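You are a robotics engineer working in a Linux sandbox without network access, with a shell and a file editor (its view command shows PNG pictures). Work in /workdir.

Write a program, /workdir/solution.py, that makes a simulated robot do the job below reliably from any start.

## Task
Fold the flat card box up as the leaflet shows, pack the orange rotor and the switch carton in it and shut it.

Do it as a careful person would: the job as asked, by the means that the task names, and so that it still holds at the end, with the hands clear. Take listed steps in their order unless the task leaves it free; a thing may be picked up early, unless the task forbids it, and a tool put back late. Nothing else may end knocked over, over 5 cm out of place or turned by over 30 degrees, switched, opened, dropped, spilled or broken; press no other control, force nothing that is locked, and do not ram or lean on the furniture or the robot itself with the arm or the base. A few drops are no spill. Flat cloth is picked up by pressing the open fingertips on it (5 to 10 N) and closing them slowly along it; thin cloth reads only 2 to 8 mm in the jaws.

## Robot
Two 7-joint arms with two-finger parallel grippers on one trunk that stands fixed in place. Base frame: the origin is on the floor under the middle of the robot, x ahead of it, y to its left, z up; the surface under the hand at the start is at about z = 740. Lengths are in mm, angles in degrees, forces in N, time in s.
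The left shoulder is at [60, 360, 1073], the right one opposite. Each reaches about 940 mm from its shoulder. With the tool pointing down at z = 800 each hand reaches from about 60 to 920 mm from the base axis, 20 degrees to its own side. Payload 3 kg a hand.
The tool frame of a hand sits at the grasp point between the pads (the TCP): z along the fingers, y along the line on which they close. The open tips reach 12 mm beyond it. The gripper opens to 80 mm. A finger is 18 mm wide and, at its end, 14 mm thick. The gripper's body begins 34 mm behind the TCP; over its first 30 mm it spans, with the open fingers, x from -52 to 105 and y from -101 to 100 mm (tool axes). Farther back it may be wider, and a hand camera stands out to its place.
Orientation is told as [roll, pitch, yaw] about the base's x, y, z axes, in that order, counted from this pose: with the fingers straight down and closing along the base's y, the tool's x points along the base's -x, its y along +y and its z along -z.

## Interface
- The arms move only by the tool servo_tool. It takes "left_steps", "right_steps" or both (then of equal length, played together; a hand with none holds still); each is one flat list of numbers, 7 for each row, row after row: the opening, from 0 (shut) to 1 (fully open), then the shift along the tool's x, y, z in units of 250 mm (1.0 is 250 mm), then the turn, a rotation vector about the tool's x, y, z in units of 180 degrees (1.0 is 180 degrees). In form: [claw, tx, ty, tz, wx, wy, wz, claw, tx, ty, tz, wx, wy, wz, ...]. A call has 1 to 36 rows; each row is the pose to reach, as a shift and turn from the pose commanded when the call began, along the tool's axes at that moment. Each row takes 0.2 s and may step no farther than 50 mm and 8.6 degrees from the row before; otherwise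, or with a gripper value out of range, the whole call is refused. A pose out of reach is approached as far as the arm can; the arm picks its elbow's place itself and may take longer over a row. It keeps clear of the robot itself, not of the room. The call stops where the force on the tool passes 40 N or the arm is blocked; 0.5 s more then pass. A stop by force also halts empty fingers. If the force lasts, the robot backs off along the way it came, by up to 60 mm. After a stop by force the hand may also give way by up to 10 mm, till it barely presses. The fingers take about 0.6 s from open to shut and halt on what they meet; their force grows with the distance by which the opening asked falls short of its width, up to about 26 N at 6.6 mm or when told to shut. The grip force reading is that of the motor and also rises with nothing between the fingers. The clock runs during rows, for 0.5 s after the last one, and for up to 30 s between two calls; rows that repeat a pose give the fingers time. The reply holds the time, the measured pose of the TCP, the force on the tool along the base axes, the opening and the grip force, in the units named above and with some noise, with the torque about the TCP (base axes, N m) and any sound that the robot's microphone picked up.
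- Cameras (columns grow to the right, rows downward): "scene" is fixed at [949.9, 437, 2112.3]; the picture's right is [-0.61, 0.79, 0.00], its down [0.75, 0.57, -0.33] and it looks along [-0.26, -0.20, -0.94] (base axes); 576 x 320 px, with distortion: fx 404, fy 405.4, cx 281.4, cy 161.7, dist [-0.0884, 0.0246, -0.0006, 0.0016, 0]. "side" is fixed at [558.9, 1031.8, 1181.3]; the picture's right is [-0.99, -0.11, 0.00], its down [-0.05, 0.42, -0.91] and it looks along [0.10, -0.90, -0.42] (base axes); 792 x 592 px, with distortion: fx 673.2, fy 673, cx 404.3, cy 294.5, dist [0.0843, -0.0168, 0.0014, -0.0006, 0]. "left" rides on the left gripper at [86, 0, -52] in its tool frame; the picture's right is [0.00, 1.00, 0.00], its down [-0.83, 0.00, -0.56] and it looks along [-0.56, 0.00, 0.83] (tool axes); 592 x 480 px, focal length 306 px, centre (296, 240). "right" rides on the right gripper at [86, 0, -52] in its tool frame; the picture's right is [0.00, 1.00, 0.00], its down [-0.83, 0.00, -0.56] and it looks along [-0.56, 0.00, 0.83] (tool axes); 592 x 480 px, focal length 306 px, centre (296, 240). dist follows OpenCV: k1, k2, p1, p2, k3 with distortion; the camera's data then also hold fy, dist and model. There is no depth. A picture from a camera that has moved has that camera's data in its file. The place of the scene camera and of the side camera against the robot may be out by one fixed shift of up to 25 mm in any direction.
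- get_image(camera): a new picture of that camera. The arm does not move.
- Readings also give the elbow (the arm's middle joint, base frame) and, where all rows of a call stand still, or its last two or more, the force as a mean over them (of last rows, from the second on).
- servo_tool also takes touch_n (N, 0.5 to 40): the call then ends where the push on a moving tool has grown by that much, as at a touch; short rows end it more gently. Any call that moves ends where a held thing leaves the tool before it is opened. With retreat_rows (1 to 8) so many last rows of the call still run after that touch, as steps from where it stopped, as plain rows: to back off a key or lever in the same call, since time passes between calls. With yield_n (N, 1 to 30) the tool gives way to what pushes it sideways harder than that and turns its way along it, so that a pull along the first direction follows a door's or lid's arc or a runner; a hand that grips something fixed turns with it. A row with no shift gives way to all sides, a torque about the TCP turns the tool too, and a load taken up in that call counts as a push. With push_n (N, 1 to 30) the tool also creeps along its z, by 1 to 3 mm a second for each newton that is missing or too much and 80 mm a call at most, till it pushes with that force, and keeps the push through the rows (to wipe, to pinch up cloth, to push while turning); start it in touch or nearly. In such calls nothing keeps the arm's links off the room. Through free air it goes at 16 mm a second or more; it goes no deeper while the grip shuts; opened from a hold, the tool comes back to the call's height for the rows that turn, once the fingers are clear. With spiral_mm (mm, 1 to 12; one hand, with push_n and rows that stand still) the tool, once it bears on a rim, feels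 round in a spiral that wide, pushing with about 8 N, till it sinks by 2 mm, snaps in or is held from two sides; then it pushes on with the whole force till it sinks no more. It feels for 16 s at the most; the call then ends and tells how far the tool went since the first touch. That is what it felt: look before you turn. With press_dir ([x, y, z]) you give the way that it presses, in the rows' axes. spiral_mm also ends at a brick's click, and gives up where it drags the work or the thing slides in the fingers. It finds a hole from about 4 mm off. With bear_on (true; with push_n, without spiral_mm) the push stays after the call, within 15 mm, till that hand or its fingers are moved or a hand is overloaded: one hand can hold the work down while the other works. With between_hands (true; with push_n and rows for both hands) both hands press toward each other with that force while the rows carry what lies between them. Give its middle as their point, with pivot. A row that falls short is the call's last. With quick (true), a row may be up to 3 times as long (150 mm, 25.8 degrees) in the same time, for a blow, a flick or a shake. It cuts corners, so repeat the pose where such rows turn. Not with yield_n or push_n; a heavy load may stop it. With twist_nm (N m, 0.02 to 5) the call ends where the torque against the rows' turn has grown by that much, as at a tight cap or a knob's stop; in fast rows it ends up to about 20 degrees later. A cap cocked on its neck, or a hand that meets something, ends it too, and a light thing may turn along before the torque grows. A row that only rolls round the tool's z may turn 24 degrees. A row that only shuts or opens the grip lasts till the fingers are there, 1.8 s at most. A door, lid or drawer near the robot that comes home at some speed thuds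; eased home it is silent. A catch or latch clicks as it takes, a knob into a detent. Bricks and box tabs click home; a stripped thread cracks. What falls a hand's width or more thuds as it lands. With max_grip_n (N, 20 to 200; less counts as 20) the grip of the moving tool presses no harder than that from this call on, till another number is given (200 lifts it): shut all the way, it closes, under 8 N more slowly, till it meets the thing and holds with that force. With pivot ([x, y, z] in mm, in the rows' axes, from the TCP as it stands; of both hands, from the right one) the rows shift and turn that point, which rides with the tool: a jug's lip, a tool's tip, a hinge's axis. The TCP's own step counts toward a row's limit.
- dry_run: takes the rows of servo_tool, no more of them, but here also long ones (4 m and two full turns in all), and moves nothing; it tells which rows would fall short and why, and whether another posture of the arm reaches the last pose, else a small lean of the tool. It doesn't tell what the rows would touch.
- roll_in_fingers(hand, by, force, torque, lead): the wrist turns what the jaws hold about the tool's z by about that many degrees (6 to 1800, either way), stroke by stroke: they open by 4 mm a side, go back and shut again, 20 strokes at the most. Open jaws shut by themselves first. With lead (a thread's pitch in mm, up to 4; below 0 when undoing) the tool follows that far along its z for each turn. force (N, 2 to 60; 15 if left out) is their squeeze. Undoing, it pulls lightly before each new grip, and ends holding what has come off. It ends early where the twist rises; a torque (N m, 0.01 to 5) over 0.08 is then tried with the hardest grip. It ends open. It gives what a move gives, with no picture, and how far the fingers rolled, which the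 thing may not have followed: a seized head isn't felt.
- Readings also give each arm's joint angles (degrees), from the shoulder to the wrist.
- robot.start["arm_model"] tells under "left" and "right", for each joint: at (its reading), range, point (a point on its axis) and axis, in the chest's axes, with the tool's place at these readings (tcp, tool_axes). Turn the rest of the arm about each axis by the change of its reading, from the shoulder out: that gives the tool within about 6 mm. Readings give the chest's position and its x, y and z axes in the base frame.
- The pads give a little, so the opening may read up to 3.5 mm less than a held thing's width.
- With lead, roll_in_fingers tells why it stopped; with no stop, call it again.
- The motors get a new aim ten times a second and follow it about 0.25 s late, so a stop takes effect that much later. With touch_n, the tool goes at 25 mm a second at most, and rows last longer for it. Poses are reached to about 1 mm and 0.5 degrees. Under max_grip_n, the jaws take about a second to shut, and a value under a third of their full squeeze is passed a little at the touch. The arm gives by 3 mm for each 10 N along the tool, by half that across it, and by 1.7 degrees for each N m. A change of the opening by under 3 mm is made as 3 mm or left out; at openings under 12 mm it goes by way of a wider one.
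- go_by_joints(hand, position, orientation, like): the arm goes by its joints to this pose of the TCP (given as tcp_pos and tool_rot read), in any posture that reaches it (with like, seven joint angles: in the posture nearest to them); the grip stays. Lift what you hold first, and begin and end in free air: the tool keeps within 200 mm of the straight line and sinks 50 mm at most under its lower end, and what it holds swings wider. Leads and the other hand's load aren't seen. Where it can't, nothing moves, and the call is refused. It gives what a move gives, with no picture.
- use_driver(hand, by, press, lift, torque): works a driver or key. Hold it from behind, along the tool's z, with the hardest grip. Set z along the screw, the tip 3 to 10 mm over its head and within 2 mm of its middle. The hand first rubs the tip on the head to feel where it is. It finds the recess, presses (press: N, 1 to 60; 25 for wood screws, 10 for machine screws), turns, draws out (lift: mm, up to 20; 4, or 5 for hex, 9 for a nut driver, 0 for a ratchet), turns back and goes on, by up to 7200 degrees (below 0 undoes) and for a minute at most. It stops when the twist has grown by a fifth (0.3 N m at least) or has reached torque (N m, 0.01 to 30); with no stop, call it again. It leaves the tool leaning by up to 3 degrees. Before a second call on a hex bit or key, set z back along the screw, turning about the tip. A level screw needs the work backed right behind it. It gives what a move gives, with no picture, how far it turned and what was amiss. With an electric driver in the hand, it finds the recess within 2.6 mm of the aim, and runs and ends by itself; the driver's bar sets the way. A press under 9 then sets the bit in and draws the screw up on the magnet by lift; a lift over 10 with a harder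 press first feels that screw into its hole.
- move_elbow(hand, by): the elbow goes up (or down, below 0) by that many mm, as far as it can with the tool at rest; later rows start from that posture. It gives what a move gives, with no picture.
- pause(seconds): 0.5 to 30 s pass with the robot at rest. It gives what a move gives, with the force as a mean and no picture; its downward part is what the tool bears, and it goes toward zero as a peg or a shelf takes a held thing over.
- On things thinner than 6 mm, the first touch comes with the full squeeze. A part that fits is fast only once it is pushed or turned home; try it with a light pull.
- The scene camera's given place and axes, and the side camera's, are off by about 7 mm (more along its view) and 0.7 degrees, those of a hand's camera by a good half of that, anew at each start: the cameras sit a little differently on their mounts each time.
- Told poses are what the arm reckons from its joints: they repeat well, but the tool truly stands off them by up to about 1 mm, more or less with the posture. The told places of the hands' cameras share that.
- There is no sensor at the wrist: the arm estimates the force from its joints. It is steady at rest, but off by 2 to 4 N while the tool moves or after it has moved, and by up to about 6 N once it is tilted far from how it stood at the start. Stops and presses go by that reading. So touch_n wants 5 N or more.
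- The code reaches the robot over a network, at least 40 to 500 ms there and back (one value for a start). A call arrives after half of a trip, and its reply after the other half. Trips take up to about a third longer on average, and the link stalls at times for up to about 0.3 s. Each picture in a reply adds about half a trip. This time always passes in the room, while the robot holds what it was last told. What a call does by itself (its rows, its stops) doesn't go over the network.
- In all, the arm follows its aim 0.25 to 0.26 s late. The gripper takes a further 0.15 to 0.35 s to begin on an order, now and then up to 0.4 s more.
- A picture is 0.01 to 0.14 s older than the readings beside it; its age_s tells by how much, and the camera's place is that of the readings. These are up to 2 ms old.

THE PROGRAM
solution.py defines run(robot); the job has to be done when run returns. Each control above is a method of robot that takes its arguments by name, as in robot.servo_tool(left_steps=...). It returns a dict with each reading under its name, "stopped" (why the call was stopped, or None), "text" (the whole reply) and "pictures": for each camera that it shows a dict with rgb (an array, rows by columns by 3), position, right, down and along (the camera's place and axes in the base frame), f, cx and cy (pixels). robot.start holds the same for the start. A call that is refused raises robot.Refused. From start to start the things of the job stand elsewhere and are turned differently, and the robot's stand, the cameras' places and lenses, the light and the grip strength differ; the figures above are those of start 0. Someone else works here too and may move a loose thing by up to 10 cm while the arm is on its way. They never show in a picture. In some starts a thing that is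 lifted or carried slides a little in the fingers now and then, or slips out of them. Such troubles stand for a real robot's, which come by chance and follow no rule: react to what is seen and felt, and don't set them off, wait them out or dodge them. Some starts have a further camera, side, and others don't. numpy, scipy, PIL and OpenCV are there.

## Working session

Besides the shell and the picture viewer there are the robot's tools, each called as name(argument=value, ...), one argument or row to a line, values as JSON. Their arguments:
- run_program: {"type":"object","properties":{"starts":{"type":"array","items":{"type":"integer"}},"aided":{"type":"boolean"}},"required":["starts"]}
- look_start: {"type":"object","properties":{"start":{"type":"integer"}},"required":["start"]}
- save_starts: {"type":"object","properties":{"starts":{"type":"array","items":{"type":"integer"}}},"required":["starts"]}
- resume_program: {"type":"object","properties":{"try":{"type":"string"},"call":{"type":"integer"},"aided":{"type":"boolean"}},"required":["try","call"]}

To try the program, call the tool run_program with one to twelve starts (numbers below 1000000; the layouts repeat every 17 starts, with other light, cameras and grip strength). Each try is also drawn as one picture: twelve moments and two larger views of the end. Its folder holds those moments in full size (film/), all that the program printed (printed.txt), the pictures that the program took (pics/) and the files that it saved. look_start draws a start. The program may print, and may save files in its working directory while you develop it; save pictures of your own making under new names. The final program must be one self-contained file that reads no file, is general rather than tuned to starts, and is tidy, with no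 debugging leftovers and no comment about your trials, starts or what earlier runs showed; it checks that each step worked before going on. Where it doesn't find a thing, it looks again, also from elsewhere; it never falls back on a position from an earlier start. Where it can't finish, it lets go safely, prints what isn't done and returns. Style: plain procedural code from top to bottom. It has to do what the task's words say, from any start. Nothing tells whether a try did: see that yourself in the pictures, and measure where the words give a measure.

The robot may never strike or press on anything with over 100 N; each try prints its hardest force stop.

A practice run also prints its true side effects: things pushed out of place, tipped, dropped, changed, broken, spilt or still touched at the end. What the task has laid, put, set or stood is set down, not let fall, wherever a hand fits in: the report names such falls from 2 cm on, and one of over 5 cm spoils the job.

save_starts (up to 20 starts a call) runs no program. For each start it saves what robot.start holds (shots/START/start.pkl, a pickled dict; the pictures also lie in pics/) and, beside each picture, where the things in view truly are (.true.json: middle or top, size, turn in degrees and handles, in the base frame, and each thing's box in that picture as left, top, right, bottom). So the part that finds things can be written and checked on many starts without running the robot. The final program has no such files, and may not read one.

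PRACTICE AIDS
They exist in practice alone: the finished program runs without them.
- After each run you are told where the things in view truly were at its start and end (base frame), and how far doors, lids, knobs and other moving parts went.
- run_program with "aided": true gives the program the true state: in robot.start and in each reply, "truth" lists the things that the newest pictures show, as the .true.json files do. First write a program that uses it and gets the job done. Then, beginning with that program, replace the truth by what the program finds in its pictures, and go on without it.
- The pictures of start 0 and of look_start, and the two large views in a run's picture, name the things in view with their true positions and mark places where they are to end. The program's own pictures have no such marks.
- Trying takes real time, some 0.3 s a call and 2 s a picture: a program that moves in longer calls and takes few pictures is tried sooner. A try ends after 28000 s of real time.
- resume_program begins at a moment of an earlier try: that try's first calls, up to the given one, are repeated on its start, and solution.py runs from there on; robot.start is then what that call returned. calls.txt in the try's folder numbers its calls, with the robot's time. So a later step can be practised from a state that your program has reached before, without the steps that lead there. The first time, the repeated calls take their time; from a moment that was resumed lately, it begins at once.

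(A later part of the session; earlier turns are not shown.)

```bash
cd /workdir && sed -n 420,530p src/c_steps.py; cat src/z_dev.py; cat dev/S dev/R dev/RR dev/D dev/ed.py
```

```text
    move('left', pose([0, 330, 170], across('left'), width=36))
    hold_front()
    move('left', at(0, 0, 70, 110, 36, 4))
    move('left', at(0, 0, 70, 24, 36, 4), step=15)
    move('left', at(0, 0, 70), hold=4)
    st('pinch')  #dev
    move('left', [at(a, min(a / 2, 4), np.interp(a, [0, 40, 78], [70, 45, 36])) for a in [*range(3, 31, 3), *range(33, 79, 5)]], hold=2)
    st('lifted')  #dev
    move('left', [at(a, 0, np.interp(a, [30, 70], [50, 40])) for a in range(70, 29, -8)], hold=1)
    move('left', at(30, 0, 50, width=36), hold=3)
    move('left', at(30, 0, 50, 80, 36), step=15)
    st('free')  #dev


def astride_corner(a, gap=0):
    """The left hand's open jaws hold the back wall upright and the lid at this angle from the table."""
    lean = 188 - a
    distance = (80 * cos_sin(lean)[0] - 1.5 - gap + 1.5 * cos_sin(a)[1]) / -cos_sin(a)[0]
    return pose(on_lid(90, a - 90, distance), along(-lean), (0, -40, 12), 80)


def swing_lid():
    """Swing the lid over the tray with the left hand, pushing far out on it so that the tray does not slide away."""
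    def under(a, distance=150, width=0):
        lid = max(np.interp(a, [26, 44, 55, 108, 118], [0, 2, 5, 20, 28]), a - 90, angle('lid') + 3 * (a > rest + 6))
        tip = (0, -width / 2 - (14 if width else 12), 12)
        return pose(on_lid(a - lid, lid, distance), along(-min(48, 177 - a)), tip, width)

    rest = angle('back wall') + angle('lid') - 4
    move('left', pose([0, 350, 210], across('left'), width=0))
    hold_front()
    move('left', pose([0, 370, 200], along(-30)))
    move('left', [under(rest, 215), under(rest, 154)], step=15)
    st('under')  #dev
    move('left', [under(a, np.interp(a, [26, 55], [153, 150])) for a in np.linspace(rest + 4, 118, 10)], step=8, hold=1)
    move('left', [under(118, width=width) for width in range(10, 81, 10)] + [under(a, width=80) for a in (126, 134)], step=8, hold=1)
    st('up')  #dev
    shift('right', [0, 0, 18], step=3, hold=2)
    st('let')  #dev
    shift('right', [0, -70, 10], step=15)
    move('left', [under(a, 284 - a, 80) for a in (138, 142, 146, 150, 154)], step=4)
    st('a154')  #dev
    move('left', under(155, 88, 80), step=4, hold=1)
    st('slid')  #dev
    move('left', astride_corner(155, 2), step=3, hold=1)
    st('clamp')  #dev


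def tuck_flap():
    """Bend the flap in with the right hand while the left one lowers the lid, until the flap is behind the front wall."""
    def on_flap(a, flap, radius, off=0):
        off += 1.5 + 9 * abs(cos_sin(a + flap - 215)[1])
        return pose(on_lid(90, a - 90, 162.9, 0) + radius * ray(a + flap) + off * ray(a + flap - 90), across('right', 35), width=0)

    move('right', [pose([0, -150, 160], across('right', 35)), on_flap(155, 50, 33, 25)], step=20)
    move('right', [on_flap(155, flap, 33) for flap in range(55, 116, 10)], step=3, hold=1)
    st('f105')  #dev
    for a, flap, radius in ((159, 116, 33), (163, 115, 31), (166, 113, 25), (168, 109, 20)):
        go(left=astride_corner(a), right=on_flap(a, flap, radius), step=2, hold=1)
        st('g%d' % a)  #dev
    shift('right', [0, -15, 4], step=3)
    shift('right', [0, -80, 20])


def shut_lid():
    if angle('back wall') + angle('lid') < 155:
        swing_lid()
        tuck_flap()
    else:
        position, rot, width = astride_corner(168)
        move('left', (position + [0, 0, 50], rot, width))
        move('left', (position, rot, width), step=4, hold=1)
    tare('left')
    for a in (172, 176, 180):
        move('left', astride_corner(a), step=2, hold=1)
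        st('g%d' % a)  #dev
        if force('left')[2] > 15:
            raise Trouble('the lid does not go down')
    shift('left', [0, 8, 15], step=2, hold=2)


def lid_is_shut():
    return abs(angle('back wall') - 90) < 8 and abs(angle('back wall') + angle('lid') - 180) < 5


def fold_tray():
    for hand in HANDS:
        name = side_name(SIGN[hand]) + 'side'
        attempt('lifting the ' + name, lambda: angle(name) > 18, lambda: lift_side(hand), [[name]])
    attempt('creasing the sides', lambda: min(map(angle, SIDES)) > 65, crease_sides, [[name] for name in SIDES])
    for end, sign in itertools.product(('front', 'back'), (1, -1)):
        name = ear_name(end, sign)
        attempt('folding the ' + name, lambda: angle(name) > 83, lambda: fold_ear(end, sign), [[name]], SIDES)
    attempt('folding and locking the front wall', front_is_locked, fold_front, [FRONT], SIDES + EARS)
    S['model'][[HINGE[name] for name in SIDES + EARS + FRONT]] = 89.5


def fold_lid():
    for sign in (1, -1):
        name = side_name(sign) + 'wing'
        attempt('folding the ' + name, lambda: angle(name) > 83, lambda: fold_wing(sign), [[name]], tries=5)
    if angle('back wall') < 16:  #dev
        attempt('folding the flap', lambda: angle('flap') > 44, fold_flap, [['flap']])  #undent
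    attempt('raising the back wall', lambda: angle('back wall') > 16, raise_back_wall, [['back wall']], ['lid', 'flap'])

import pickle, json
np.set_printoptions(precision=1, suppress=True, linewidth=200)
DEV = dict(T={}, calls=0, shown={}, rec=[])
TN = {'near side': 'left side', 'far side': 'right side', 'near front ear': 'left front ear', 'far front ear': 'right front ear', 'near back ear': 'left back ear', 'far back ear': 'right back ear', 'front wall': 'front wall', 'wall top': 'wall top', 'inner wall': 'inner wall', 'back wall': 'back wall', 'lid': 'lid', 'flap': 'lid flap', 'near wing': 'left lid wing', 'far wing': 'right lid wing'}
SH = dict(zip(TN, 'Ns Fs NF FF NB FB fw wt iw bw lid flap Nw Fw'.split()))
LAY = {(639,216):(468,-255),(599,76):(357,-310),(634,163):(457,-250),(665,265):(514,-196),(605,74):(386,-270),(746,295):(510,-289),(696,204):(482,-290),(670,100):(500,-320),(570,187):(360,-250),(655,-17):(503,-345),(644,115):(332,-300),(568,65):(350,-310),(652,215):(460,-235),(587,126):(421,-255),(569,142):(360,-290),(539,113):(421,-260),(535,155):(414,-245)}
AM = {'left': {'at': [22.4, -3.34, 4.91, 120.94, 0.4, 62.33, 27.03], 'point': [[60.0, 360.0, 0.0], [60.0, 360.0, 0.0], [43.0, 367.0, 315.5], [116.2, 329.2, 320.3], [452.7, 156.1, 215.4], [452.7, 156.1, 215.4], [531.1, 115.8, 108.5]], 'axis': [[0.0, 0.0, -1.0], [0.3811, 0.9245, 0.0], [0.0539, -0.0222, -0.9983], [0.4587, 0.8886, 0.005], [-0.7885, 0.4044, 0.4635], [0.4558, 0.8901, -0.0012], [-0.0004, 0.0015, 1.0]], 'tcp': [531.1, 115.6, 8.5], 'tool_axes': [[-1.0, 0.0016, -0.0004], [0.0016, 1.0, -0.0015], [0.0004, -0.0015, -1.0]]}, 'right': {'at': [2.9, -10.7, 4.22, 139.84, 1.01, 50.85, 6.4], 'point': [[60.0, -360.0, 0.0], [60.0, -360.0, 0.0], [1.4, -363.0, 310.5], [81.8, -352.8, 325.8], [429.3, -312.3, 147.2],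 [429.3, -312.3, 147.2], [516.7, -302.4, 40.2]], 'axis': [[0.0, 0.0, 1.0], [-0.0507, 0.9987, 0.0], [-0.1855, -0.0094, 0.9826], [-0.1228, 0.9923, -0.0137], [0.7705, 0.0866, -0.6315], [-0.1117, 0.9937, 0.0], [-0.0001, 0.0, -1.0]], 'tcp': [516.7, -302.4, -59.8], 'tool_axes': [[-1.0, -0.0002, 0.0001], [-0.0002, 1.0, 0.0], [-0.0001, 0.0, -1.0]]}}
def fk(h, q):
    m = AM[h]; Rr = np.eye(3); t = np.zeros(3); P = []; A = []
    for p, a, d in zip(m['point'], m['axis'], np.array(q) - m['at']):
        p = np.array(p); a = np.array(a); P.append(Rr @ p + t); A.append(Rr @ a)
        Q = Rotation.from_rotvec(a * np.radians(d)).as_matrix(); t = t + Rr @ (p - Q @ p); Rr = Rr @ Q
    o = np.array([0, 0, 1073.0])
    return np.array(P) + o, np.array(A), Rr @ np.array(m['tcp']) + t + o, Rr @ np.array(m['tool_axes']).T
def caps(h, q):
    P, A, p, R = fk(h, q); w = P[5]; b = A[5] * (1 if h == 'right' else -1); f = A[4] * np.sign(A[4] @ (w - P[3])); x, y, z = R.T
    return {'upper': (P[1], P[2], 65), 'elbow': (P[3] - 55 * A[3], P[3] + 55 * A[3], 58), 'fore': (w - 310 * f, w - 210 * f, 58), 'thin': (w - 200 * f + 70 * b, w + 80 * b, 32),
            'head': (w, w + 75 * b, 50), 'l6': (w, p - 207 * z, 48), 'l7': (p - 130 * z, p - 250 * z, 45), 'body': (p - 65 * z - 72 * y, p - 65 * z + 72 * y, 32),
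            'block': (p - 50 * z - 38 * x, p - 110 * z - 38 * x, 16), 'cam': (p - 56 * z + 88 * x, p - 100 * z + 40 * x, 18)}
def gap(ql, qr):
    a = caps('left', ql); b = caps('right', qr); s = np.linspace(0, 1, 14)[:, None]; best = []
    for i, (p0, p1, r) in a.items():
        for j, (q0, q1, t) in b.items():
            best.append((np.linalg.norm((p0 + s * (p1 - p0))[:, None] - (q0 + s * (q1 - q0))[None], axis=2).min() - r - t, i, j))
    return min(best)
def swivel(h, q=None):
    P, A, p, R = fk(h, q); ax = P[5] - P[1]; ax /= np.linalg.norm(ax); e = P[3] - P[1]; e -= ax * (e @ ax)
    up = np.array([0, 0, 1.]) - ax * ax[2]; up /= np.linalg.norm(up); out = np.cross(up, ax) * (1 if h == 'left' else -1)
    return np.degrees(np.arctan2(e @ out, e @ up))
def log(*a, file='log.txt'):
    with open(file, 'a') as f: print(*a, file=f)
def detail(*a): log(*a, file='detail.txt')
def dev_note(r):
    DEV['calls'] += 1
    for t in r.get('truth') or []: DEV['T'][t['name'].replace('flat card box ', '')] = t
    DEV['seen'] = [t['name'].replace('flat card box ', '') for t in r.get('truth') or []]
    S.setdefault('fresh', set()).update(DEV['seen'])
    extra = [l for l in r['text'].split('\n') if l and not l.startswith(('left_', 'right_', 'chest', 'clock', 'left joints', 'right joints', 'stops so far', 'picture', 'camera'))]
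    extra = ' | '.join(extra).replace('(the readings are from after the stop); the commanded pose is now the measured one', '').replace('; the commanded pose is now the measured one', '')
    if extra and 'left_tcp_pos' in r and not r.get('pictures'): detail('   >>', extra[:170])
    if 'leant' in extra or 'thud' in extra or 'crack' in extra: log('   >>', extra[:120])
def dev_start(robot):
    global RESUME
    RESUME, STATE = RESUMES[min(RESUMES, key=lambda c: abs(c - robot.start['clock']))] if robot.start['clock'] > 1 else (0, None)
    dev_note(robot.start); DEV['calls'] = RESUME
    if RESUME:
        S.update(STATE); adopt(S['model']); S['margins'] = np.full((225, 325), 99.); S['views'] = [take_view(h) for h in HANDS]
        if S['clicks'] and angle('front wall') > 82 and angle('wall top') + angle('inner wall') > 155:
            S['model'][[HINGE[n] for n in NAMES[1:] if 'side' in n or 'ear' in n.split() or n in ('front wall', 'wall top', 'inner wall')]] = 89.5
def true_box():
    T = DEV['T']; b = T['flat card box']; yaw = b['yaw']; c = np.array(b['centre'], float)
    ref = {'left side': (-91.5, 0), 'right side': (91.5, 0), 'front wall': (0, -86.5), 'back wall': (0, 86.5)}
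    if abs(T.get('back wall', {'now': 9})['now']) < 1.5:
        ref['lid'] = (0, 139.5)
        if abs(T.get('lid', {'now': 9})['now']) < 1.5: ref['lid flap'] = (0, 302.4)
    ks = [k for k in ref if k in S['fresh']]
    if len(ks) >= 3:
        A = np.array([(0, 0)] + [ref[k] for k in ks], float); Q = np.array([c[:2]] + [T[k]['pivot'][:2] for k in ks], float); a = A - A.mean(0); q = Q - Q.mean(0)
        y = np.degrees(np.arctan2((a[:, 0] * q[:, 1] - a[:, 1] * q[:, 0]).sum(), (a * q).sum())); yaw = np.clip(y, yaw - .5, yaw + .5)
        c = Q.mean(0) - turn(Z, yaw)[:2, :2] @ A.mean(0)
    return np.array([c[0], c[1], yaw])
def dev_record(c):
    T = DEV['T']
    if c == 'left': S['fresh'] = set(DEV['seen'])
    if 'flat card box' in T:
        log(json.dumps(dict(call=DEV['calls'], cam=c, box=list(true_box()), angles={k: T[v]['now'] for k, v in TN.items() if v in T}, seen=DEV['seen'], items={n: T[n] for n in ('orange rotor', 'switch carton') if n in T}, hands={h: [measured(h)[0].tolist(), measured(h)[1].tolist(), opening(h)] for h in HANDS})), file='truth.jsonl')
    else: log(json.dumps(dict(call=DEV['calls'], cam=c, model=list(S['model']))), file='truth.jsonl')
def dev_angles(every=False):
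    T = DEV['T']; out = []
    for k, v in TN.items():
        if v in T and (abs(T[v]['now'] - DEV['shown'].get((every, k), 0)) > 0.9): DEV['shown'][every, k] = T[v]['now']; out.append('%s=%.0f' % (SH[k], T[v]['now']))
    return ' '.join(out)
def st(tag):
    r = S['reply']; s = '%s #%d t=%.0f ' % (tag, DEV['calls'], r['clock'])
    for h in HANDS:
        p, R = measured(h); q = in_box(p + R[:, 2] * 12)
        if q[2] < 150 or 'lift' in tag: s += '%s %.0f %.0f %.1f F %.0f %.0f %.0f%s ' % (h[0].upper(), *q, *(S['axes'].T @ r[h + '_wrist_force']), ' w%.0f' % opening(h) if opening(h) > 1 else '')
    g = gap(r['left_joint angles'], r['right_joint angles'])
    s += 'sw%.0f/%.0f ' % tuple(swivel(h, r[h + '_joint angles']) for h in HANDS) + ('gap%.0f %s-%s ' % g if g[0] < 22 else '')
    if 'flat card box' in DEV['T']:
        b = DEV['T']['flat card box']; s += '| %.0f %.0f y%.0f%s ' % (*in_box(b['centre'])[:2], b['yaw'], ' t%.0f' % b['tilt'] if b['tilt'] else '') + dev_angles()
    detail(s.replace('-0 ', '0 '))
def stage(what):
    s = '%s #%d t=%.0f box %.0f %.0f %.1f ' % (''.join(w[:5] for w in what.replace('the ', '').split()), DEV['calls'], S['reply']['clock'], *S['box'])
    T = DEV['T']
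    if 'flat card box' in T: s += 'e %.1f %.1f %.1f ' % tuple(S['box'] - true_box())
    for k, v in TN.items():
        tr = T[v]['now'] if v in T else None
        if abs(angle(k) - DEV['shown'].get(('v', k), 0)) > 3.5 or tr is not None and abs(tr - DEV['shown'].get(('t', k), 0)) > 3.5:
            DEV['shown']['v', k] = angle(k); DEV['shown']['t', k] = tr or 0; s += '%s=%.0f%s ' % (SH[k], angle(k), '' if tr is None else '/%.0f' % tr)
    if any(w in what for w in ('aside', 'nearer', 'survey')): s += ' '.join('%s %.0f %.0f %.0f' % (k, *v) for k, v in S['items'].items())
    if 'survey' in what: s += ' edge %.0f' % S['edge']
    log(s); detail('==', s)
    with np.printoptions(precision=4): log(DEV['calls'], repr({k: S[k] for k in ('model', 'items', 'edge', 'work', 'clicks') if k in S}).replace('\n', ''), file='states.txt')
#!/bin/bash
# S [run]: one summary per try: unusual lines and repeated stages
n=${1:-$(ls /workdir/runs | tail -1 | cut -c1-3)}
for d in /workdir/runs/${n}_*; do echo "# $(basename $d) $(head -1 $d/log.txt | cut -d' ' -f4-)"; awk 'NR>1{k=$1; if($0~/^(TROUBLE|GIVEUP|TOUCH|   >>|refused)/ || (k==p && k!~/^(bring|inside|offaim)/) || k~/back$/ && k~/^bring/) {if(k==p) print last; print substr($0,1,130)} ; if(k!~/^(inside|offaim)/){p=k; last=substr($0,1,130)}} END{print last}' $d/log.txt | uniq | sed 's/  */ /g; s/ t=[0-9]*//'; done
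#!/bin/bash
# R try [from-line] [n]: detail of a resumed try, compact
cat /workdir/runs/$1/detail.txt | sed -E 's/ t=[0-9]+//; s/sw[-0-9\/]+ //; s/  */ /g' | tail -n +${2:-1} | head -${3:-50} | cut -c1-${4:-150}
#!/bin/bash
# right-hand only compact detail
/workdir/dev/R $1 ${2:-1} ${3:-50} 200 | grep -v '^home' | sed -E 's/L [-0-9. ]+F ([-0-9 ]+) w[0-9]+ /L(\1) /; s/#[0-9]+ //; s/gap[0-9]+ [a-z0-9-]+ //; s/stopped in //' | cut -c1-${4:-125}
#!/bin/bash
# D try from to : detail lines between call numbers
awk -v a=$2 -v b=$3 '{if(match($0,/#[0-9]+/)) n=substr($0,RSTART+1,RLENGTH-1)+0; if(n>=a&&n<=b) print}' /workdir/runs/$1/detail.txt | sed 's/ t=[0-9]*//; s/  */ /g' | cut -c1-${4:-140}
import re
def sub(path, old, new):
    s=open(path).read(); assert s.count(old)==1,(path,old,s.count(old)); open(path,'w').write(s.replace(old,new))
def func(path, name, new):
    s=open(path).read(); m=re.search(r'^def %s\(.*?(?=^def |^# ---|\Z)'%name, s, re.S|re.M); assert m,name
    open(path,'w').write(s[:m.start()]+(new.strip('\n')+'\n\n\n' if new else '')+s[m.end():])
A='/workdir/src/a_core.py'; M='/workdir/src/b_model.py'; B='/workdir/src/b_vision.py'; C='/workdir/src/c_steps.py'; D='/workdir/src/d_items.py'; ZD='/workdir/src/z_dev.py'
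```

```bash
cd /workdir && cat src/d_items.py; cat src/b_vision.py
```

```text
# ---------------------------------------------------------------- the rotor and the carton

# For each item: the turn after which it looks the same, the jaws' opening and the tips' height to grip it,
# its spot in the box, and places on its top (how far from its middle, how high) to slide it by.
ITEMS = {'rotor': {'period': 90, 'open': 62, 'height': 11.5, 'spot': (34, 28), 'tops': ((0, 19), (4, 19), (8, 19), (32, 7))},
         'carton': {'period': 180, 'open': 70, 'height': 5.0, 'spot': (-42, -18), 'tops': ((0, 18), (10, 18), (17, 18))}}


def leaning(point, yaw, most):
    """Tool axes at this yaw, leaning outward as little as it takes to reach a point; None if it takes more than most."""
    outward = (np.asarray(point) - SHOULDER['right']) * [1, 1, 0]
    for lean in range(0, most + 1, 2):
        rot = turn(np.cross(outward, Z) / np.linalg.norm(outward), lean) @ turn(Z, yaw) @ DOWN
        if stretch(place(point, rot)) < 706:
            return rot
    return None


def grip_place(name):
    """Where the fingertips go to grip an item, and the tool's axes there; None if it lies too far away."""
    x, y, yaw = S['items'][name]
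    period = ITEMS[name]['period']
    rot = leaning([x, y, TABLE + 5], (yaw + period / 2 - 15) % period - period / 2 + 15, 6)
    return None if rot is None else (np.array([x, y, TABLE + ITEMS[name]['height'] + 15 * abs(rot[2, 1])]), rot)


def toward_shoulder(point):
    way = np.append(SHOULDER['right'][:2] - point[:2], 0)
    return way / np.linalg.norm(way)


def draw_place(name):
    """Where the fingertips can bear on a far item, and the tool's axes there; None if even that is too far."""
    way = toward_shoulder(S['items'][name])
    for nearer, height in ITEMS[name]['tops']:
        top = np.array([*S['items'][name][:2], TABLE + height]) + nearer * way
        rot = leaning(top, np.degrees(np.arctan2(-way[1], -way[0])), 25 + height // 2)     # the camera stays off the table
        if rot is not None:
            return top, rot
    return None


def hover_over(name, aim, width):
    """Bring the right hand over the place on an item that aim gives, and find that place again from there."""
    before = None
    for _ in range(5):
        if aim(name) is None:
            raise Trouble('the %s lies too far away' % name)
        point, rot = aim(name)
        if before is not None and np.linalg.norm(point - before) < 15:
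            return point, rot
        move('right', place([*point[:2], TABLE + 75], rot, width=width), hold=2)
        find_item(name)
        before = point
    raise Trouble('the %s does not lie still' % name)


def slide_item(top, rot, by):
    """Bear on an item's top with the shut fingertips and slide it by this much."""
    move('right', place(top + 12 * Z, rot, HEEL), step=15, hold=1)
    move('right', place(top - 2.5 * Z, rot, HEEL), step=2, hold=1)
    st('on top')  #dev
    move('right', place(top - 2.5 * Z + by, rot, HEEL), step=6, hold=1)
    st('drawn')  #dev
    shift('right', [0, 0, 20], step=6)
    shift('right', [0, 0, 40], hold=1)


def draw_nearer(name):
    """Draw an item that is too far away to be gripped toward the robot."""
    top, rot = hover_over(name, draw_place, 0)
    slide_item(top, rot, 55 * toward_shoulder(top))
    find_item(name)


def pick(name):
    """Take an item off the table with the right hand; returns the height of the tips and the tool's axes."""
    attempt('drawing the %s nearer' % name, lambda: grip_place(name), lambda: draw_nearer(name), tries=6)
    move('left', pose([0, 330, 230], across('left')))
    point, rot = hover_over(name, grip_place, ITEMS[name]['open'])
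    move('right', place([*point[:2], TABLE + 35], rot))
    move('right', place(point, rot), step=5, hold=1, touch_n=10)
    st('down %s' % name)  #dev
    set_jaws('right', 0, hold=8, max_grip_n=20)
    st('grip ff %.0f' % S['reply']['right_finger_force'])  #dev
    check_held(name)
    return point[2] - TABLE, rot


def check_held(name):
    """If the fingers have closed on nothing, see where the item is now."""
    if opening('right') < 12:
        move('right', raised('right', 150), step=25)
        set_jaws('right', 80, max_grip_n=200)
        find_item(name)
        raise Trouble('the %s is not in the fingers' % name)


def set_down(waypoint):
    """Lower a held item to this waypoint, or until it bears on something, and let it go."""
    for touch in (9, 10, 11):       # the force reading is rough, so a touch counts only if it comes again
        try:
            move('right', waypoint, step=3, hold=2, touch_n=touch)
            break
        except Trouble as stop:
            log('TOUCH', str(stop)[:30])  #dev
            st('touch')  #dev
            continue
    st('set')  #dev
    set_jaws('right', min(opening('right') + 7, 80), hold=4, max_grip_n=200)
    st('released')  #dev
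    shift('right', [0, 0, 30], step=8)


def carry(name, path):
    """Take a held item along waypoints and set it down at the last; where the way is blocked, put it back."""
    position, rot, width = S['aim']['right']
    try:
        shift('right', [0, 0, 10], step=4)
        for waypoint in path[:-1]:
            move('right', waypoint, step=20)
            st('carry')  #dev
            check_held(name)
    except Trouble:
        if opening('right') < 75:
            move('right', [raised('right', 95), (position + 78 * Z, rot, width)], step=20)
            set_down((position, rot, width))
        raise
    set_down(path[-1])


def park(name, spot):
    """Carry an item, just clear of the table, to a place out of the folding's way."""
    height, rot = pick(name)
    carry(name, [place([*spot, TABLE + height + lift], rot) for lift in (10, 0)])
    shift('right', [0, 0, 35], hold=1)
    find_item(name)


def is_in_box(name):
    return np.abs(in_box([*S['items'][name][:2], TABLE])[:2]).max() < 90


def excess(name):
    """How far (u, v) an item reaches beyond the part of the floor that the wings and the flap leave free."""
    outline = np.array([in_box(point)[:2] for point in np.vstack(item_faces(name, S['items'][name]))])
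    return np.maximum(outline.max(0) - (85, 88), 0) + np.minimum(outline.min(0) + (85, 72), 0)


def is_packed(name):
    if not is_in_box(name):
        return False
    move('right', pose([0, 0, 150], across('right'), width=80), hold=1)
    find_item(name)
    log('inside %s %.0f %.0f %.0f' % (name, *in_box([*S['items'][name][:2], 0])[:2], S['items'][name][2]), excess(name))  #dev
    return not excess(name).any()


def carry_in(name):
    """Set an item down on the floor of the box."""
    height, _ = pick(name)
    u, v = ITEMS[name]['spot']
    heights = (height + 72, height + 28, max(9.5, height + 3))      # any lower, and the gripper's body rests on the walls
    carry(name, [raised('right', height + 84)] + [pose([u, v, z], across('right')) for z in heights])
    S['items'][name] = np.append((S['origin'] + S['axes'] @ [u, v, 0])[:2], 90)


def nudge(name):
    """Slide an item that lies in the box away from its walls."""
    top, rot = np.append(S['items'][name][:2], TABLE + 3 + ITEMS[name]['tops'][0][1]), S['axes'] @ across('right')
    move('right', place(top + 60 * Z, rot, HEEL, 0), hold=3)
    slide_item(top, rot, -S['axes'][:, :2] @ (excess(name) + 8 * np.sign(excess(name))))


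def pack(name):
    attempt('packing the ' + name, lambda: is_packed(name), lambda: (nudge if is_in_box(name) else carry_in)(name), tries=5)


def clearance(spot):
    """Distance from a point of the table to where the card and the fingers go while folding."""
    u, v = spot[:2] - np.array(S['work'])
    return min(np.hypot(max(abs(u) - half, 0), max(front - v, 0)) for half, front in ((158, -162), (98, -206), (28, -245)))


def free_spot(name):
    """A place on the table nearby that is out of the way, clear of the other item and in easy reach."""
    def room(spot):
        others = [np.linalg.norm(spot - item[:2]) - 104 for key, item in S['items'].items() if key != name]
        return min(clearance(spot) - 54, 690 - stretch(place([*spot, TABLE + 5], DOWN)), table_margin(spot) - 32, *others)

    spots = [np.array([x, y], float) for x in range(380, 830, 8) for y in range(-400, 0, 8)]
    spot = max(spots, key=lambda spot: min(room(spot), 12) - 0.02 * np.linalg.norm(spot - S['items'][name][:2]))
    if room(spot) < 0:
        raise GiveUp('finding room for the %s beside the box' % name)
    return spot


def clear_items(room):
    for name in ITEMS:
        attempt('moving the %s aside' % name, lambda: clearance(S['items'][name]) > room, lambda: park(name, free_spot(name)), tries=4)


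def work_place():
    """Where both hands reach the blank, with its near side and wing overhanging the table's edge."""
    x = max(np.clip(490, S['edge'] + 92, S['edge'] + 112), 460)
    return x, np.interp(x, [460, 520], [170, 142])


def arrange():
    """Bring the blank to its place, square to the robot, with the items clear of it."""
    x, y = S['work'] = work_place()
    clear_y = max(y, max(item[1] for item in S['items'].values()) + 270)
    attempt('bringing the blank into reach', lambda: blank_lies_at(x, clear_y), lambda: drag_blank(x, clear_y), tries=6)
    calibrate()
    clear_items(50)
    attempt('bringing the blank into place', lambda: blank_lies_at(x, y), lambda: drag_blank(x, y), tries=6)


def withdraw():
    """Let go of everything and lift both hands clear, as far as that can be done."""
    for action in (let_go, lambda: lift_hands(170)):
        try:
            action()
        except (Trouble, S['robot'].Refused) as trouble:
            print('withdrawing: %s' % trouble)


def run(robot):
    S.update(robot=robot, reply=robot.start, clicks=0, tare={}, items={})
    S['aim'] = {hand: (*measured(hand), 80.0) for hand in HANDS}
    adopt(np.zeros(29))
    dev_start(robot)  #dev
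    try:
        if not RESUME:  #dev
            survey()  #undent
            arrange()  #undent
        if angle('inner wall') != 89.5:  #dev
            fold_tray()  #undent
        fold_lid()
        for name in ('carton', 'rotor'):
            pack(name)
        attempt('shutting the lid', lid_is_shut, shut_lid, [['back wall', 'lid', 'flap']])
        print('The box is folded, packed and shut.')
    except (GiveUp, Trouble, robot.Refused) as reason:
        print('Not done: %s, and all that follows it.' % reason)
        log('GIVEUP', reason)  #dev
        withdraw()

# ---------------------------------------------------------------- looking

def take_view(hand):
    picture = note(S['robot'].get_image(camera=hand))['pictures'][hand]
    dev_record(hand)  #dev
    return make_view(picture, hand)


def adopt(model):
    S['model'] = model
    set_box(*model[POSE])


def overviews():
    """Yield both hands' views of the table from high up, from one place after another."""
    for x, left, right in ((500, 260, -120), (600, 170, -260), (440, 380, -20)):
        go(**{hand: raised(hand, 290) for hand in HANDS})
        go(**{hand: place([x, y, TABLE + 310], turn(V, 10) @ DOWN, width=80) for hand, y in zip(HANDS, (left, right))}, hold=1)
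        yield [take_view(hand) for hand in HANDS]


def leave_overview():
    x, y, _ = S['box']
    go(left=place([x - 40, max(y, 60) + 200, TABLE + 240], across('left')), right=place([520, -110, TABLE + 240], across('right')))


def find_box():
    """Search the whole table for the box; returns the views that show it."""
    for views in overviews():
        model = search_box(views, S['model'])
        if box_shows(views, model):
            adopt(model)
            return views
    raise GiveUp('finding the box')


def search_item(name):
    """Search the whole table for an item."""
    for views in overviews():
        spot = spot_item(name, views)
        if spot is not None:
            return spot
    raise GiveUp('finding the ' + name)


def find_item(name):
    """Find an item again with the right hand, which hovers where it last was."""
    spot = spot_item(name, [take_view('right')])
    if spot is None:
        move('right', within_reach(raised('right', 230)), hold=1)
        spot = spot_item(name, [take_view('right')])
    if spot is None:
        spot = search_item(name)
        leave_overview()
        go_home()
    S['items'][name] = spot


def survey():
    """Find the blank, both items and the table's edges."""
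    views = find_box()
    for name in ('rotor', 'carton'):
        spot = spot_item(name, views)
        S['items'][name] = search_item(name) if spot is None else spot
    map_table(views)
    stage('survey')  #dev
    leave_overview()


def look(chains=(), loose=()):
    """Bring the hands home and measure the box again; see fit_box for the arguments."""
    for _ in range(4):
        try:
            go_home()
        except Trouble as trouble:
            print('lifting the hands: %s' % trouble)
            log('TROUBLE home', str(trouble)[:90])  #dev
            continue
        expected = np.r_[S['box'], S['model'][3:]]
        S['views'] = [take_view(hand) for hand in HANDS]
        model = fit_box(S['views'], expected, chains, loose)
        if not box_shows(S['views'], model):
            find_box()
            leave_overview()
            continue
        adopt(model)
        for name in ITEMS:
            spot = spot_item(name, S['views'])
            if spot is not None:
                S['items'][name] = spot
        if np.all(np.abs(model - expected)[POSE] < (35, 35, 10)):
            return
    raise GiveUp('finding the box')


def calibrate():
    """Measure the hands' cameras against the flat blank; the folding wants it known to about a millimetre."""
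    for _ in range(3):
        look()
        before = S['model']
        go(left=pose([-55, 255, 200], DOWN), right=within_reach(pose([-55, -125, 200], DOWN)), hold=1)
        views = [take_view(hand) for hand in HANDS] + S['views']
        adopt(fit_mounts(views, before))
        if box_overlap(views, S['model']) > 0.8 * box_overlap(views, S['model'], 'clear'):
            stage('calib')  #dev
            return go_home()
        adopt(before)
    raise GiveUp('measuring the blank')
```

```bash
cd /workdir && cat src/b_model.py
```

```text
# ---------------------------------------------------------------- the shape of the box

def mirrored(half):
    return half + [(-u, v) for u, v in half[::-1]]


def side_name(sign):
    return 'far ' if sign > 0 else 'near '


def list_panels():
    """Each panel's parent, the way it points from its crease, and its outline in the flat blank, begun on that crease."""
    panels = {
        'floor': (None, V, mirrored([(91.5, -86.5), (91.5, 86.5)])),
        'front wall': ('floor', -V, mirrored([(92.5, -86.5), (92.5, -139.6)])),
        'wall top': ('front wall', -V, mirrored([(89, -139.6), (89, -146.5)])),
        'inner wall': ('wall top', -V, mirrored([(89, -146.5), (86, -198), (69, -198), (67, -200.5), (35, -200.5), (33, -198)])),
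        'back wall': ('floor', V, mirrored([(92.5, 86.5), (92.5, 139.5)])),
        'lid': ('back wall', V, mirrored([(88, 139.5), (88, 302.4)])),
        'flap': ('lid', V, mirrored([(82.5, 302.4), (71, 347.4)]))}
    ear = [(94, 83), (143, 83), (143, 123), (133, 143.2), (94, 143.2)]
    wing = [(87, 146), (97, 147), (107, 154.5), (117, 166.5), (125, 181.5), (132, 196), (132, 278.5), (87, 296.5)]
    for sign in (1, -1):
        side = side_name(sign) + 'side'
        panels[side] = ('floor', sign * U, [(sign * u, v) for u, v in ((91.5, -83), (145, -83), (145, 83), (91.5, 83))])
        panels[side_name(sign) + 'front ear'] = (side, -V, [(sign * u, -v) for u, v in ear])
        panels[side_name(sign) + 'back ear'] = (side, V, [(sign * u, v) for u, v in ear])
        panels[side_name(sign) + 'wing'] = ('lid', sign * U, [(sign * u, v) for u, v in wing])
    return panels


PANELS = list_panels()
NAMES = list(PANELS)
SIDES = ['near side', 'far side']
EARS = [name for name in NAMES if name.endswith(' ear')]
FRONT = ['front wall', 'wall top', 'inner wall']
OUTLINES = [np.array([(u, v, 0) for u, v in outline], float) for _, _, outline in PANELS.values()]


def draw_blank():
    """Map of the flat blank, in mm from (-200, -250), that holds each panel's number and -1 elsewhere."""
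    blank = np.full((650, 400), -1, np.int16)
    for number, outline in enumerate(OUTLINES):
        cv2.fillPoly(blank, [np.int32(np.round(outline[:, :2] + (200, 250)))], number)
    return blank


BLANK = draw_blank()


def panel_at(points):
    cells = np.clip(np.round(points[..., :2] + (200, 250)), 0, (399, 649)).astype(int)
    return BLANK[cells[..., 1], cells[..., 0]]


def list_marks():
    """Points along the panels' free edges and creases: place, direction, panel, and whether it is on a crease."""
    marks = []
    for number, outline in enumerate(OUTLINES[1:], 1):
        outward = PANELS[NAMES[number]][1]
        for start, end in zip(outline, np.roll(outline, -1, 0)):
            length = np.linalg.norm(end - start)
            way = (end - start) / length
            for point in start + np.outer(np.arange(length % 6 / 2 + 3, length - 2, 6), way):
                creased = abs((point - outline[0]) @ outward) < 0.1
                if creased or set(panel_at(point + np.outer([-3, 3], np.cross(way, Z)))) <= {number, -1}:
                    marks.append((point, way, number, creased))
    return [np.array(column) for column in zip(*marks)]


MARKS, MARK_WAYS, MARK_PANELS, MARK_CREASES = list_marks()

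# The model is one vector: the box's x, y and yaw, its creases' angles, and how each hand's camera sits on its mount.
POSE = [0, 1, 2]
HINGE = {name: number + 2 for number, name in enumerate(NAMES) if number}
MOUNT = {'left': list(range(17, 23)), 'right': list(range(23, 29))}


def angle(name):
    return S['model'][HINGE[name]]


def panel_frames(model):
    """Rotations and shifts that take each panel's middle plane from the flat blank to the base frame."""
    rots, shifts = [turn(Z, model[2])], [np.array([model[0], model[1], TABLE + 1.5])]
    for number, (parent, outward, _) in enumerate(list(PANELS.values())[1:], 1):
        above, bend, crease = NAMES.index(parent), turn((outward[1], -outward[0], 0), model[number + 2]), OUTLINES[number][0]
        rots.append(rots[above] @ bend)
        shifts.append(shifts[above] + rots[above] @ (crease - bend @ crease))
    return np.array(rots), np.array(shifts)


def box_faces(model):
    return [outline @ rot.T + shift for outline, rot, shift in zip(OUTLINES, *panel_frames(model))]


# ---------------------------------------------------------------- pictures

def make_view(picture, hand):
    """A hand camera's picture as maps of its colours, balanced on the blue of the table."""
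    def tones(blur):
        red, green, blue = cv2.split(np.log(cv2.GaussianBlur(picture['rgb'].astype(np.float32), (0, 0), blur) + 6))
        return green, red - blue, green - (red + blue) / 2

    light, warm, green = tones(1.4)
    bluish = (warm < -0.03) & (light > 3.5) & (np.abs(green) < 0.12)
    if bluish.mean() > 0.01:
        table = bluish & (warm < np.percentile(warm[bluish], 30) + 0.12)
        warm, green = warm - np.median(warm[table]) - 0.4, green - np.median(green[table])
    centre = np.array([picture['cx'], picture['cy']]) - 0.5
    rows, columns = np.indices(light.shape)
    clear = (rows - centre[1] < 0.26 * picture['f']) | (np.abs(columns - centre[0]) < 0.31 * picture['f'])    # of the fingers
    red = warm / 2 - green
    shade = np.maximum(np.log(200) - light - red, 0)    # card looks redder in the shade
    rotor = np.clip(np.minimum(red - 0.2 * shade - 0.31, green + 0.15) / 0.05, -1, 1)
    carton = np.clip(np.minimum((green - 0.2) / 0.05, (0.2 - warm) / 0.1), -1, 1)
    carton = cv2.morphologyEx(carton, cv2.MORPH_CLOSE, np.ones((9, 9), np.uint8))
    card = np.clip(np.minimum(warm / 0.15, (green - 0.014) / 0.018), -1, 1) * (warm < 1.3) * (carton < 0)
    sharp_light, sharp_warm, _ = tones(0.8)
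    return {'hand': hand, 'position': np.array(picture['position'], float), 'f': picture['f'], 'centre': centre,
            'axes': np.array([picture['right'], picture['down'], picture['along']], float), 'clear': np.float32(clear),
            'card': card * clear, 'rotor': rotor * clear, 'carton': carton * clear, 'table': np.float32((warm < -0.15) & clear),
            'tones': np.dstack([sharp_light, sharp_warm])}


def camera(view, model):
    """The camera's place and axes, corrected for how it sits on its mount."""
    mount = model[MOUNT[view['hand']]]
    return view['position'] + mount[:3] @ view['axes'], turn(mount[3:], 1) @ view['axes']


def project(view, model, points):
    position, axes = camera(view, model)
    local = (points - position) @ axes.T
    return view['centre'] + view['f'] * local[..., :2] / np.maximum(local[..., 2:], 15)


def unproject(view, pixel, height):
    """The point at this height over the table that a pixel shows."""
    position, axes = camera(view, S['model'])
    way = np.append((pixel - view['centre']) / view['f'], 1) @ axes
    return position + way * (TABLE + height - position[2]) / way[2]


def sample(image, pixels):
    return cv2.remap(image, pixels.astype(np.float32), None, cv2.INTER_LINEAR)


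def overlap(view, colour, model, faces):
    """Pixels of this colour that the faces cover, less the other pixels that they cover."""
    mask = np.zeros(view['clear'].shape, np.uint8)
    for face in faces:
        cv2.fillPoly(mask, [np.int32(project(view, model, face) * 16)], 1, shift=4)
    return cv2.mean(view[colour], mask)[0] * cv2.countNonZero(mask)


def mark_points(frames, lifts):
    rots, shifts = frames[0][MARK_PANELS], frames[1][MARK_PANELS]
    return np.einsum('nij,nj->ni', rots, MARKS + np.outer(lifts, Z)) + shifts


def marks_in_view(view, model, frames):
    """The marks that show in a view: which, how far off the card's middle, their pixels, normals and spacing."""
    rots, shifts = frames
    eyes = np.einsum('kji,kj->ki', rots, camera(view, model)[0] - shifts)
    lifts = (1.5 * np.sign(eyes[:, 2]) * np.interp(np.abs(rots[:, 2, 2]), [0.5, 0.9], [0, 1]))[MARK_PANELS]
    points = mark_points(frames, lifts)
    sight = (points[None] - shifts[:, None]) @ rots - eyes[:, None]
    part = -eyes[:, None, 2] / np.where(sight[..., 2] == 0, 1e-9, sight[..., 2])
    crossed = panel_at(eyes[:, None] + np.clip(part, 0, 1)[..., None] * sight) == np.arange(len(NAMES))[:, None]
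    hidden = (crossed & (part > 0) & (part < 0.985) & (MARK_PANELS != np.arange(len(NAMES))[:, None])).any(0)
    pixels = project(view, model, points)
    ways = project(view, model, points + np.einsum('nij,nj->ni', rots[MARK_PANELS], MARK_WAYS)) - pixels
    spacing = np.linalg.norm(ways, axis=1) + 1e-9
    inside = sample(view['clear'], pixels[None])[0] > 0.5
    inside &= np.all(np.abs(pixels - view['centre']) < view['centre'] - 8, axis=1)
    shown = inside & ~hidden & (points[:, 2] > TABLE - 5) & (~MARK_CREASES | (np.abs(model[MARK_PANELS + 2]) > 45))
    return shown, lifts, pixels[shown], (ways[:, ::-1] * (1, -1) / spacing[:, None])[shown], 6 * spacing[shown]


def contrast(view, pixels, normals, offsets):
    """How sharply the picture changes across each mark, at these distances from it."""
    line = pixels[:, None] + normals[:, None] * offsets[:, None]
    change = 0
    for aside in (-2, 0, 2):
        moved = line + aside * normals[:, None, ::-1] * (1, -1)
        change += sample(view['tones'], moved + normals[:, None]) - sample(view['tones'], moved - normals[:, None])
    return np.linalg.norm(change, axis=2) / 3


def likeness(views, model):
    """How well the model's outline and edges agree with the views."""
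    frames, faces, total = panel_frames(model), box_faces(model), 0
    for view in views:
        total += overlap(view, 'card', model, faces)
        shown, _, pixels, normals, spacing = marks_in_view(view, model, frames)
        if shown.any():
            strength = contrast(view, pixels, normals, np.array([-1.5, 0, 1.5])) @ [0.3, 0.4, 0.3]
            total += 8 * spacing @ (np.minimum(strength / 0.25, 1) - 0.4)
    return total


def climb(score, start, units, steps):
    """Raise a score by changing one number at a time, in ever smaller steps; units maps index to step size."""
    best, top = start.copy(), score(start)
    for step in steps:
        improved = True
        while improved:
            improved = False
            for (index, unit), sign in itertools.product(units.items(), (1, -1)):
                trial = best.copy()
                trial[index] += sign * step * unit
                value = score(trial)
                if value > top + 1:
                    best, top, improved = trial, value, True
    return best


def settle(views, start, spreads, reaches):
    """Fit the model's edges to the pictures' by least squares; spreads maps index to how far it may be off."""
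    model, free, stiffness = start.copy(), list(spreads), 2 / np.array(list(spreads.values()))
    for reach in reaches:
        nudged = [model + 0.1 * np.eye(len(model))[index] for index in free]
        frames, nudged_frames = panel_frames(model), [panel_frames(other) for other in nudged]
        slopes, gaps = [np.diag(stiffness)], [stiffness * (start - model)[free]]
        for view in views:
            shown, lifts, pixels, normals, _ = marks_in_view(view, model, frames)
            if not shown.any():
                continue
            offsets = np.arange(-reach, reach + 0.1, 0.5)
            strength = contrast(view, pixels, normals, offsets)
            weights = strength ** 4 * np.exp(-(offsets / reach) ** 2) + 1e-12
            gap = weights @ offsets / weights.sum(1)
            trust = np.minimum(strength.max(1) / 0.3, 1) ** 2 / np.hypot(1, 3 * gap / reach)
            moves = [project(view, other, mark_points(moved, lifts)[shown]) - pixels for other, moved in zip(nudged, nudged_frames)]
            slopes.append(trust[:, None] * np.einsum('kni,ni->nk', moves, normals) / 0.1)
            gaps.append(trust * gap)
        model[free] += np.linalg.lstsq(np.vstack(slopes), np.concatenate(gaps), rcond=None)[0]
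    return model


def box_overlap(views, model, colour='card'):
    faces = box_faces(model)
    return sum(overlap(view, colour, model, faces) for view in views)


def box_shows(views, model):
    """Whether the model's outline is in view and is mostly filled with card."""
    return box_overlap(views, model) > 0.45 * max(box_overlap(views, model, 'clear'), 12000)


def fit_outline(views, start, steps):
    return climb(lambda model: box_overlap(views, model), start, {0: 1, 1: 1, 2: 0.3}, steps)


def search_box(views, start):
    """Find the box, folded as far as it is, anywhere on the table."""
    seeds = [np.r_[seed, start[3:]] for seed in itertools.product(range(450, 851, 80), range(-200, 441, 80), range(-180, 180, 30))]
    seeds.sort(key=lambda model: -box_overlap(views, model))
    return max((fit_outline(views, seed, (32, 16, 8, 4, 2)) for seed in seeds[:12]), key=lambda model: box_overlap(views, model))


def fit_box(views, start, chains=(), loose=()):
    """Find the box again: the creases of each chain may have turned by any angle, the loose ones by a little."""
    def score(model):
        return likeness(views, model)

    free = [HINGE[name] for name in (*itertools.chain(*chains), *loose)]
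    model = start.copy()
    for _ in range(2):
        for chain in chains:
            grid = {1: range(-92, 125, 4), 2: range(0, 100, 9), 3: range(0, 100, 18)}[len(chain)]
            trials = [model] + [model.copy() for _ in range(len(grid) ** len(chain))]
            for trial, angles in zip(trials[1:], itertools.product(grid, repeat=len(chain))):
                trial[[HINGE[name] for name in chain]] = angles
            model = max(trials, key=score)
        before = model
        model = fit_outline(views, model, (32, 16, 8, 4, 2))
        model = climb(score, model, {0: 1, 1: 1, 2: 0.3, **dict.fromkeys(free, 2)}, (4, 2, 1))
        if np.linalg.norm((model - before)[POSE] * (1, 1, 3)) < 3:
            break
    return settle(views, model, {0: 5, 1: 5, 2: 2, **dict.fromkeys(free, 3)}, (3, 3, 3, 3))


def fit_mounts(views, start):
    """Find how the cameras sit on their mounts from views of the flat blank, taken with the hands turned two ways."""
    spreads = {0: 20, 1: 20, 2: 5}
    for hand in HANDS:
        spreads.update(zip(MOUNT[hand], (3, 3, 8, 0.4, 0.4, 0.5)))
    return settle(views, fit_outline(views, start, (16, 8, 4, 2)), spreads, (14, 14, 10, 10, 7, 5, 4, 3, 3, 3, 3))


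def item_faces(name, spot):
    """Flat faces that make up an item lying at (x, y, yaw); the jaws close across its yaw."""
    if name == 'carton':
        rim = np.array([(42.5, 22.5, 0), (-42.5, 22.5, 0), (-42.5, -22.5, 0), (42.5, -22.5, 0)])
        faces = [rim + 18 * Z] + [np.array([a, b, b + 18 * Z, a + 18 * Z]) for a, b in zip(rim, np.roll(rim, 1, 0))]
    else:
        c, s = cos_sin(np.arange(0, 360, 20))
        chord = 15 * s * (1 + 0.45 * c)
        blade = np.c_[32 + 17.5 * c, 6 + 0.97 * chord, 6 + 0.24 * chord]
        faces = [np.c_[14 * c, 14 * s, 0 * c + z] for z in (0, 6, 12, 19)] + [blade @ turn(Z, a).T for a in (45, 135, 225, 315)]
    return [face @ turn(Z, spot[2]).T + (spot[0], spot[1], TABLE) for face in faces]


def spot_item(name, views):
    """The (x, y, yaw) of an item that shows whole in one of the views, or None."""
    model, found = S['model'], []
    for view in views:
        def score(spot):
            return overlap(view, name, model, item_faces(name, spot))

        _, _, stats, centres = cv2.connectedComponentsWithStats(np.uint8(view[name] > 0))
        for blob in 1 + np.argsort(-stats[1:, cv2.CC_STAT_AREA])[:3]:
            x, y, _ = unproject(view, centres[blob], 10)
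            if stats[blob, cv2.CC_STAT_AREA] < 100 or not (300 < x < 1050 and abs(y) < 700):
                continue
            seed = max((np.array([x, y, yaw]) for yaw in range(0, 180, 15)), key=score)
            spot = climb(score, seed, {0: 1, 1: 1, 2: 2}, (8, 4, 2, 1, 0.5))
            faces = item_faces(name, spot)
            area = max(overlap(view, 'clear', model, faces), stats[blob, cv2.CC_STAT_AREA])
            in_view = sample(view['clear'], project(view, model, np.vstack(faces))[None]).mean()
            if score(spot) > 0.35 * area and in_view > 0.7:
                found.append((score(spot), spot))
    return max(found, key=lambda entry: entry[0])[1] if found else None


def map_table(views):
    """Note where the table's near edge is, and how far each place on it is from an edge or an obstacle."""
    x, y = np.meshgrid(np.arange(200, 1100, 4), np.arange(-600, 700, 4), indexing='ij')
    points = np.dstack([x, y, 0 * x + TABLE])
    table = np.uint8(sum(sample(view['table'], project(view, S['model'], points)) for view in views) > 0.5)
    table = cv2.morphologyEx(table, cv2.MORPH_OPEN, np.ones((3, 3), np.uint8))
    _, parts, stats, _ = cv2.connectedComponentsWithStats(table)
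    table = np.uint8((parts > 0) & (stats[parts, cv2.CC_STAT_AREA] > 1500))
    for face in box_faces(S['model']) + [face for name, spot in S['items'].items() for face in item_faces(name, spot)]:
        cv2.fillPoly(table, [np.int32((face[:, 1::-1] - (-600, 200)) / 4)], 1)
    table = cv2.morphologyEx(table, cv2.MORPH_CLOSE, np.ones((9, 9), np.uint8))
    S['edge'] = 200 + 4 * np.median(table[:, 130:240].argmax(0))
    S['margins'] = 4 * cv2.distanceTransform(table, cv2.DIST_L2, 5)


def table_margin(spot):
    return S['margins'][int(spot[0] - 200) // 4, int(spot[1] + 600) // 4]
```

```bash
cd /workdir && ls runs | tail -22 | tr '\n' ' '; echo; for t in 084_start56; do dev/R $t 1 90 170 | grep -v '^home' ; done
```

```text
072_start59 073_start59 074_start59 075_start59 076_start59 077_start59 078_start44 079_start43 080_start51 080_start52 080_start53 080_start54 080_start55 080_start56 080_start57 080_start58 080_start60 080_start61 081_start58 082_start58 083_start58 084_start56 
hold #220 L 0 7 4.4 F -3 1 18 w40 R 0 -218 110.4 F -1 1 0 | 0 1 y1 Ns=74 Fs=73 NF=87 FF=89 NB=88 FB=90
 table -0.0 sag -0.5 #224 L 0 7 4.4 F -2 1 18 w40 R 0 -216 0.5 F -2 -1 3 | 0 1 y1 
 creep d0 z-1.3 #225 L 0 7 4.4 F -2 1 18 w40 R 1 -211 0.4 F -2 -2 3 | 0 1 y1 
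 creep d-2 z-1.3 #226 L 0 7 4.4 F -2 1 18 w40 R 1 -211 0.5 F -3 -6 4 | 0 1 y1 
 creep d-4 z-1.3 #227 L 0 7 4.4 F -2 1 18 w40 R 1 -211 0.5 F -4 -8 5 | 0 1 y1 
c55 #228 L 1 8 4.4 F -3 4 19 w40 R 1 -187 46.1 F 3 -6 3 | 0 2 y1 wt=35 iw=20
rest #230 L 1 8 4.4 F -3 4 18 w40 R 0 -222 19.6 F -1 2 -1 | 1 2 y1 wt=14 iw=6
== turniupfrontstrip #234 box 598 146 1.7 e -0.0 -1.2 0.4 Ns=74/74 Fs=73/73 NF=87/87 FF=88/89 NB=89/88 FB=90/90 wt=23/14 iw=-3/6 
hold #240 L -1 7 4.2 F -7 1 20 w40 R 1 -218 109.7 F 0 1 1 | 0 1 y1 
l0 #242 L 0 7 4.2 F -7 0 19 w40 R 1 -203 5.4 F -2 -3 1 | 1 1 y1 
l70 #243 L 0 7 4.1 F -6 0 19 w40 R 1 -96 89.3 F 2 1 3 gap16 l7-body | 1 1 y1 fw=72 wt=32 iw=16
== creasfrontwall #248 box 599 147 1.7 e -0.2 -0.6 0.4 fw=36/34 wt=17/15 
ears held #261 L 1 86 42.2 F -6 1 20 w47 R 1 -214 130.1 F -2 1 -1 | 0 0 y1 Ns=92 Fs=88 NB=87
l0 #263 L 2 86 42.1 F -5 1 20 w47 R 1 -203 39.8 F 0 1 -1 w42 | 0 0 y1 NF=88
l85 #264 L 2 86 42.2 F -5 2 19 w47 R 0 -96 76.8 F 1 0 1 w42 | 1 0 y1 NF=90 FF=90 fw=90 wt=27 iw=12
psi25 #265 L 2 86 42.2 F -4 0 18 w47 R 1 -79 60.5 F 0 -2 4 w42 | 1 0 y1 wt=49 iw=16
 >> stopped in row 5 (right hand): the held thing left the tool
B z30 w38 #268 L 2 86 42.1 F -2 1 25 w50 R 1 -68 34.2 F -1 -2 5 w39 | 1 1 y1 Fs=92 wt=88 iw=36
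 >> stopped in row 5 (left hand): the force on the tool passed its limit at 40 N 
trouble #269 L 3 87 44.4 F 0 -1 7 w50 R 3 -74 27.4 F -1 3 2 w30 | 1 3 y1 Ns=91 Fs=90 NB=90 FB=94 wt=97 iw=50
== foldiandlockifrontwall #274 box 600 148 1.8 e 0.0 -0.7 0.4 NF=76/87 FF=77/87 fw=52/52 wt=3/53 iw=77/24 
ears held #286 L 1 85 42.1 F -4 1 19 w49 R -1 -214 129.0 F 1 2 0 | 0 0 y1 Ns=92 Fs=91 FF=88
l0 #288 L 1 85 42.0 F -4 1 19 w49 R -1 -202 39.1 F 0 1 2 w42 | 0 0 y1 NF=89
l85 #289 L 2 85 42.0 F -3 0 18 w49 R -1 -96 75.7 F -1 2 2 w42 | 1 0 y1 fw=59 wt=60 iw=26
psi25 #291 L 2 85 41.8 F -1 0 19 w48 R -1 -79 65.4 F -4 -4 15 w42 | 1 0 y1 fw=65 wt=86
 >> stopped in row 10 (right hand): the force on the tool passed its limit at 40 N 
trouble #292 L 3 87 44.3 F -2 0 8 w50 R 0 -68 58.9 F -2 -1 5 w42 | 1 0 y1 Ns=91 Fs=90 NB=87 FB=89 fw=70 wt=81
== foldiandlockifrontwall #297 box 601 148 1.9 e 0.0 -0.5 0.5 wt=6/53 
ears held #310 L 1 85 42.1 F -4 -2 19 w48 R -1 -214 129.4 F -1 1 -1 | 0 1 y1 Ns=92 Fs=91 FF=88 FB=89
l0 #312 L 1 86 42.0 F -3 -1 19 w48 R 0 -202 39.7 F 0 2 0 w42 | 1 1 y1 NF=89
l85 #313 L 1 86 41.9 F -5 0 20 w48 R -1 -95 77.0 F 0 2 0 w42 | 1 1 y1 NB=87 fw=58 wt=60 iw=26
psi25 #314 L 1 86 41.9 F -3 0 19 w48 R -1 -78 65.8 F -4 -4 15 w41 | 1 1 y1 fw=64 wt=86
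 >> stopped in row 3 (right hand): the force on the tool passed its limit at 46 N 
trouble #316 L 2 87 44.4 F -3 1 8 w50 R 1 -69 57.5 F -2 -1 4 w44 | 2 1 y1 Ns=91 Fs=90 FB=88 fw=67 wt=82 iw=28
== foldiandlockifrontwall #321 box 603 148 1.9 e -0.1 -0.6 0.4 FF=81/88 
```

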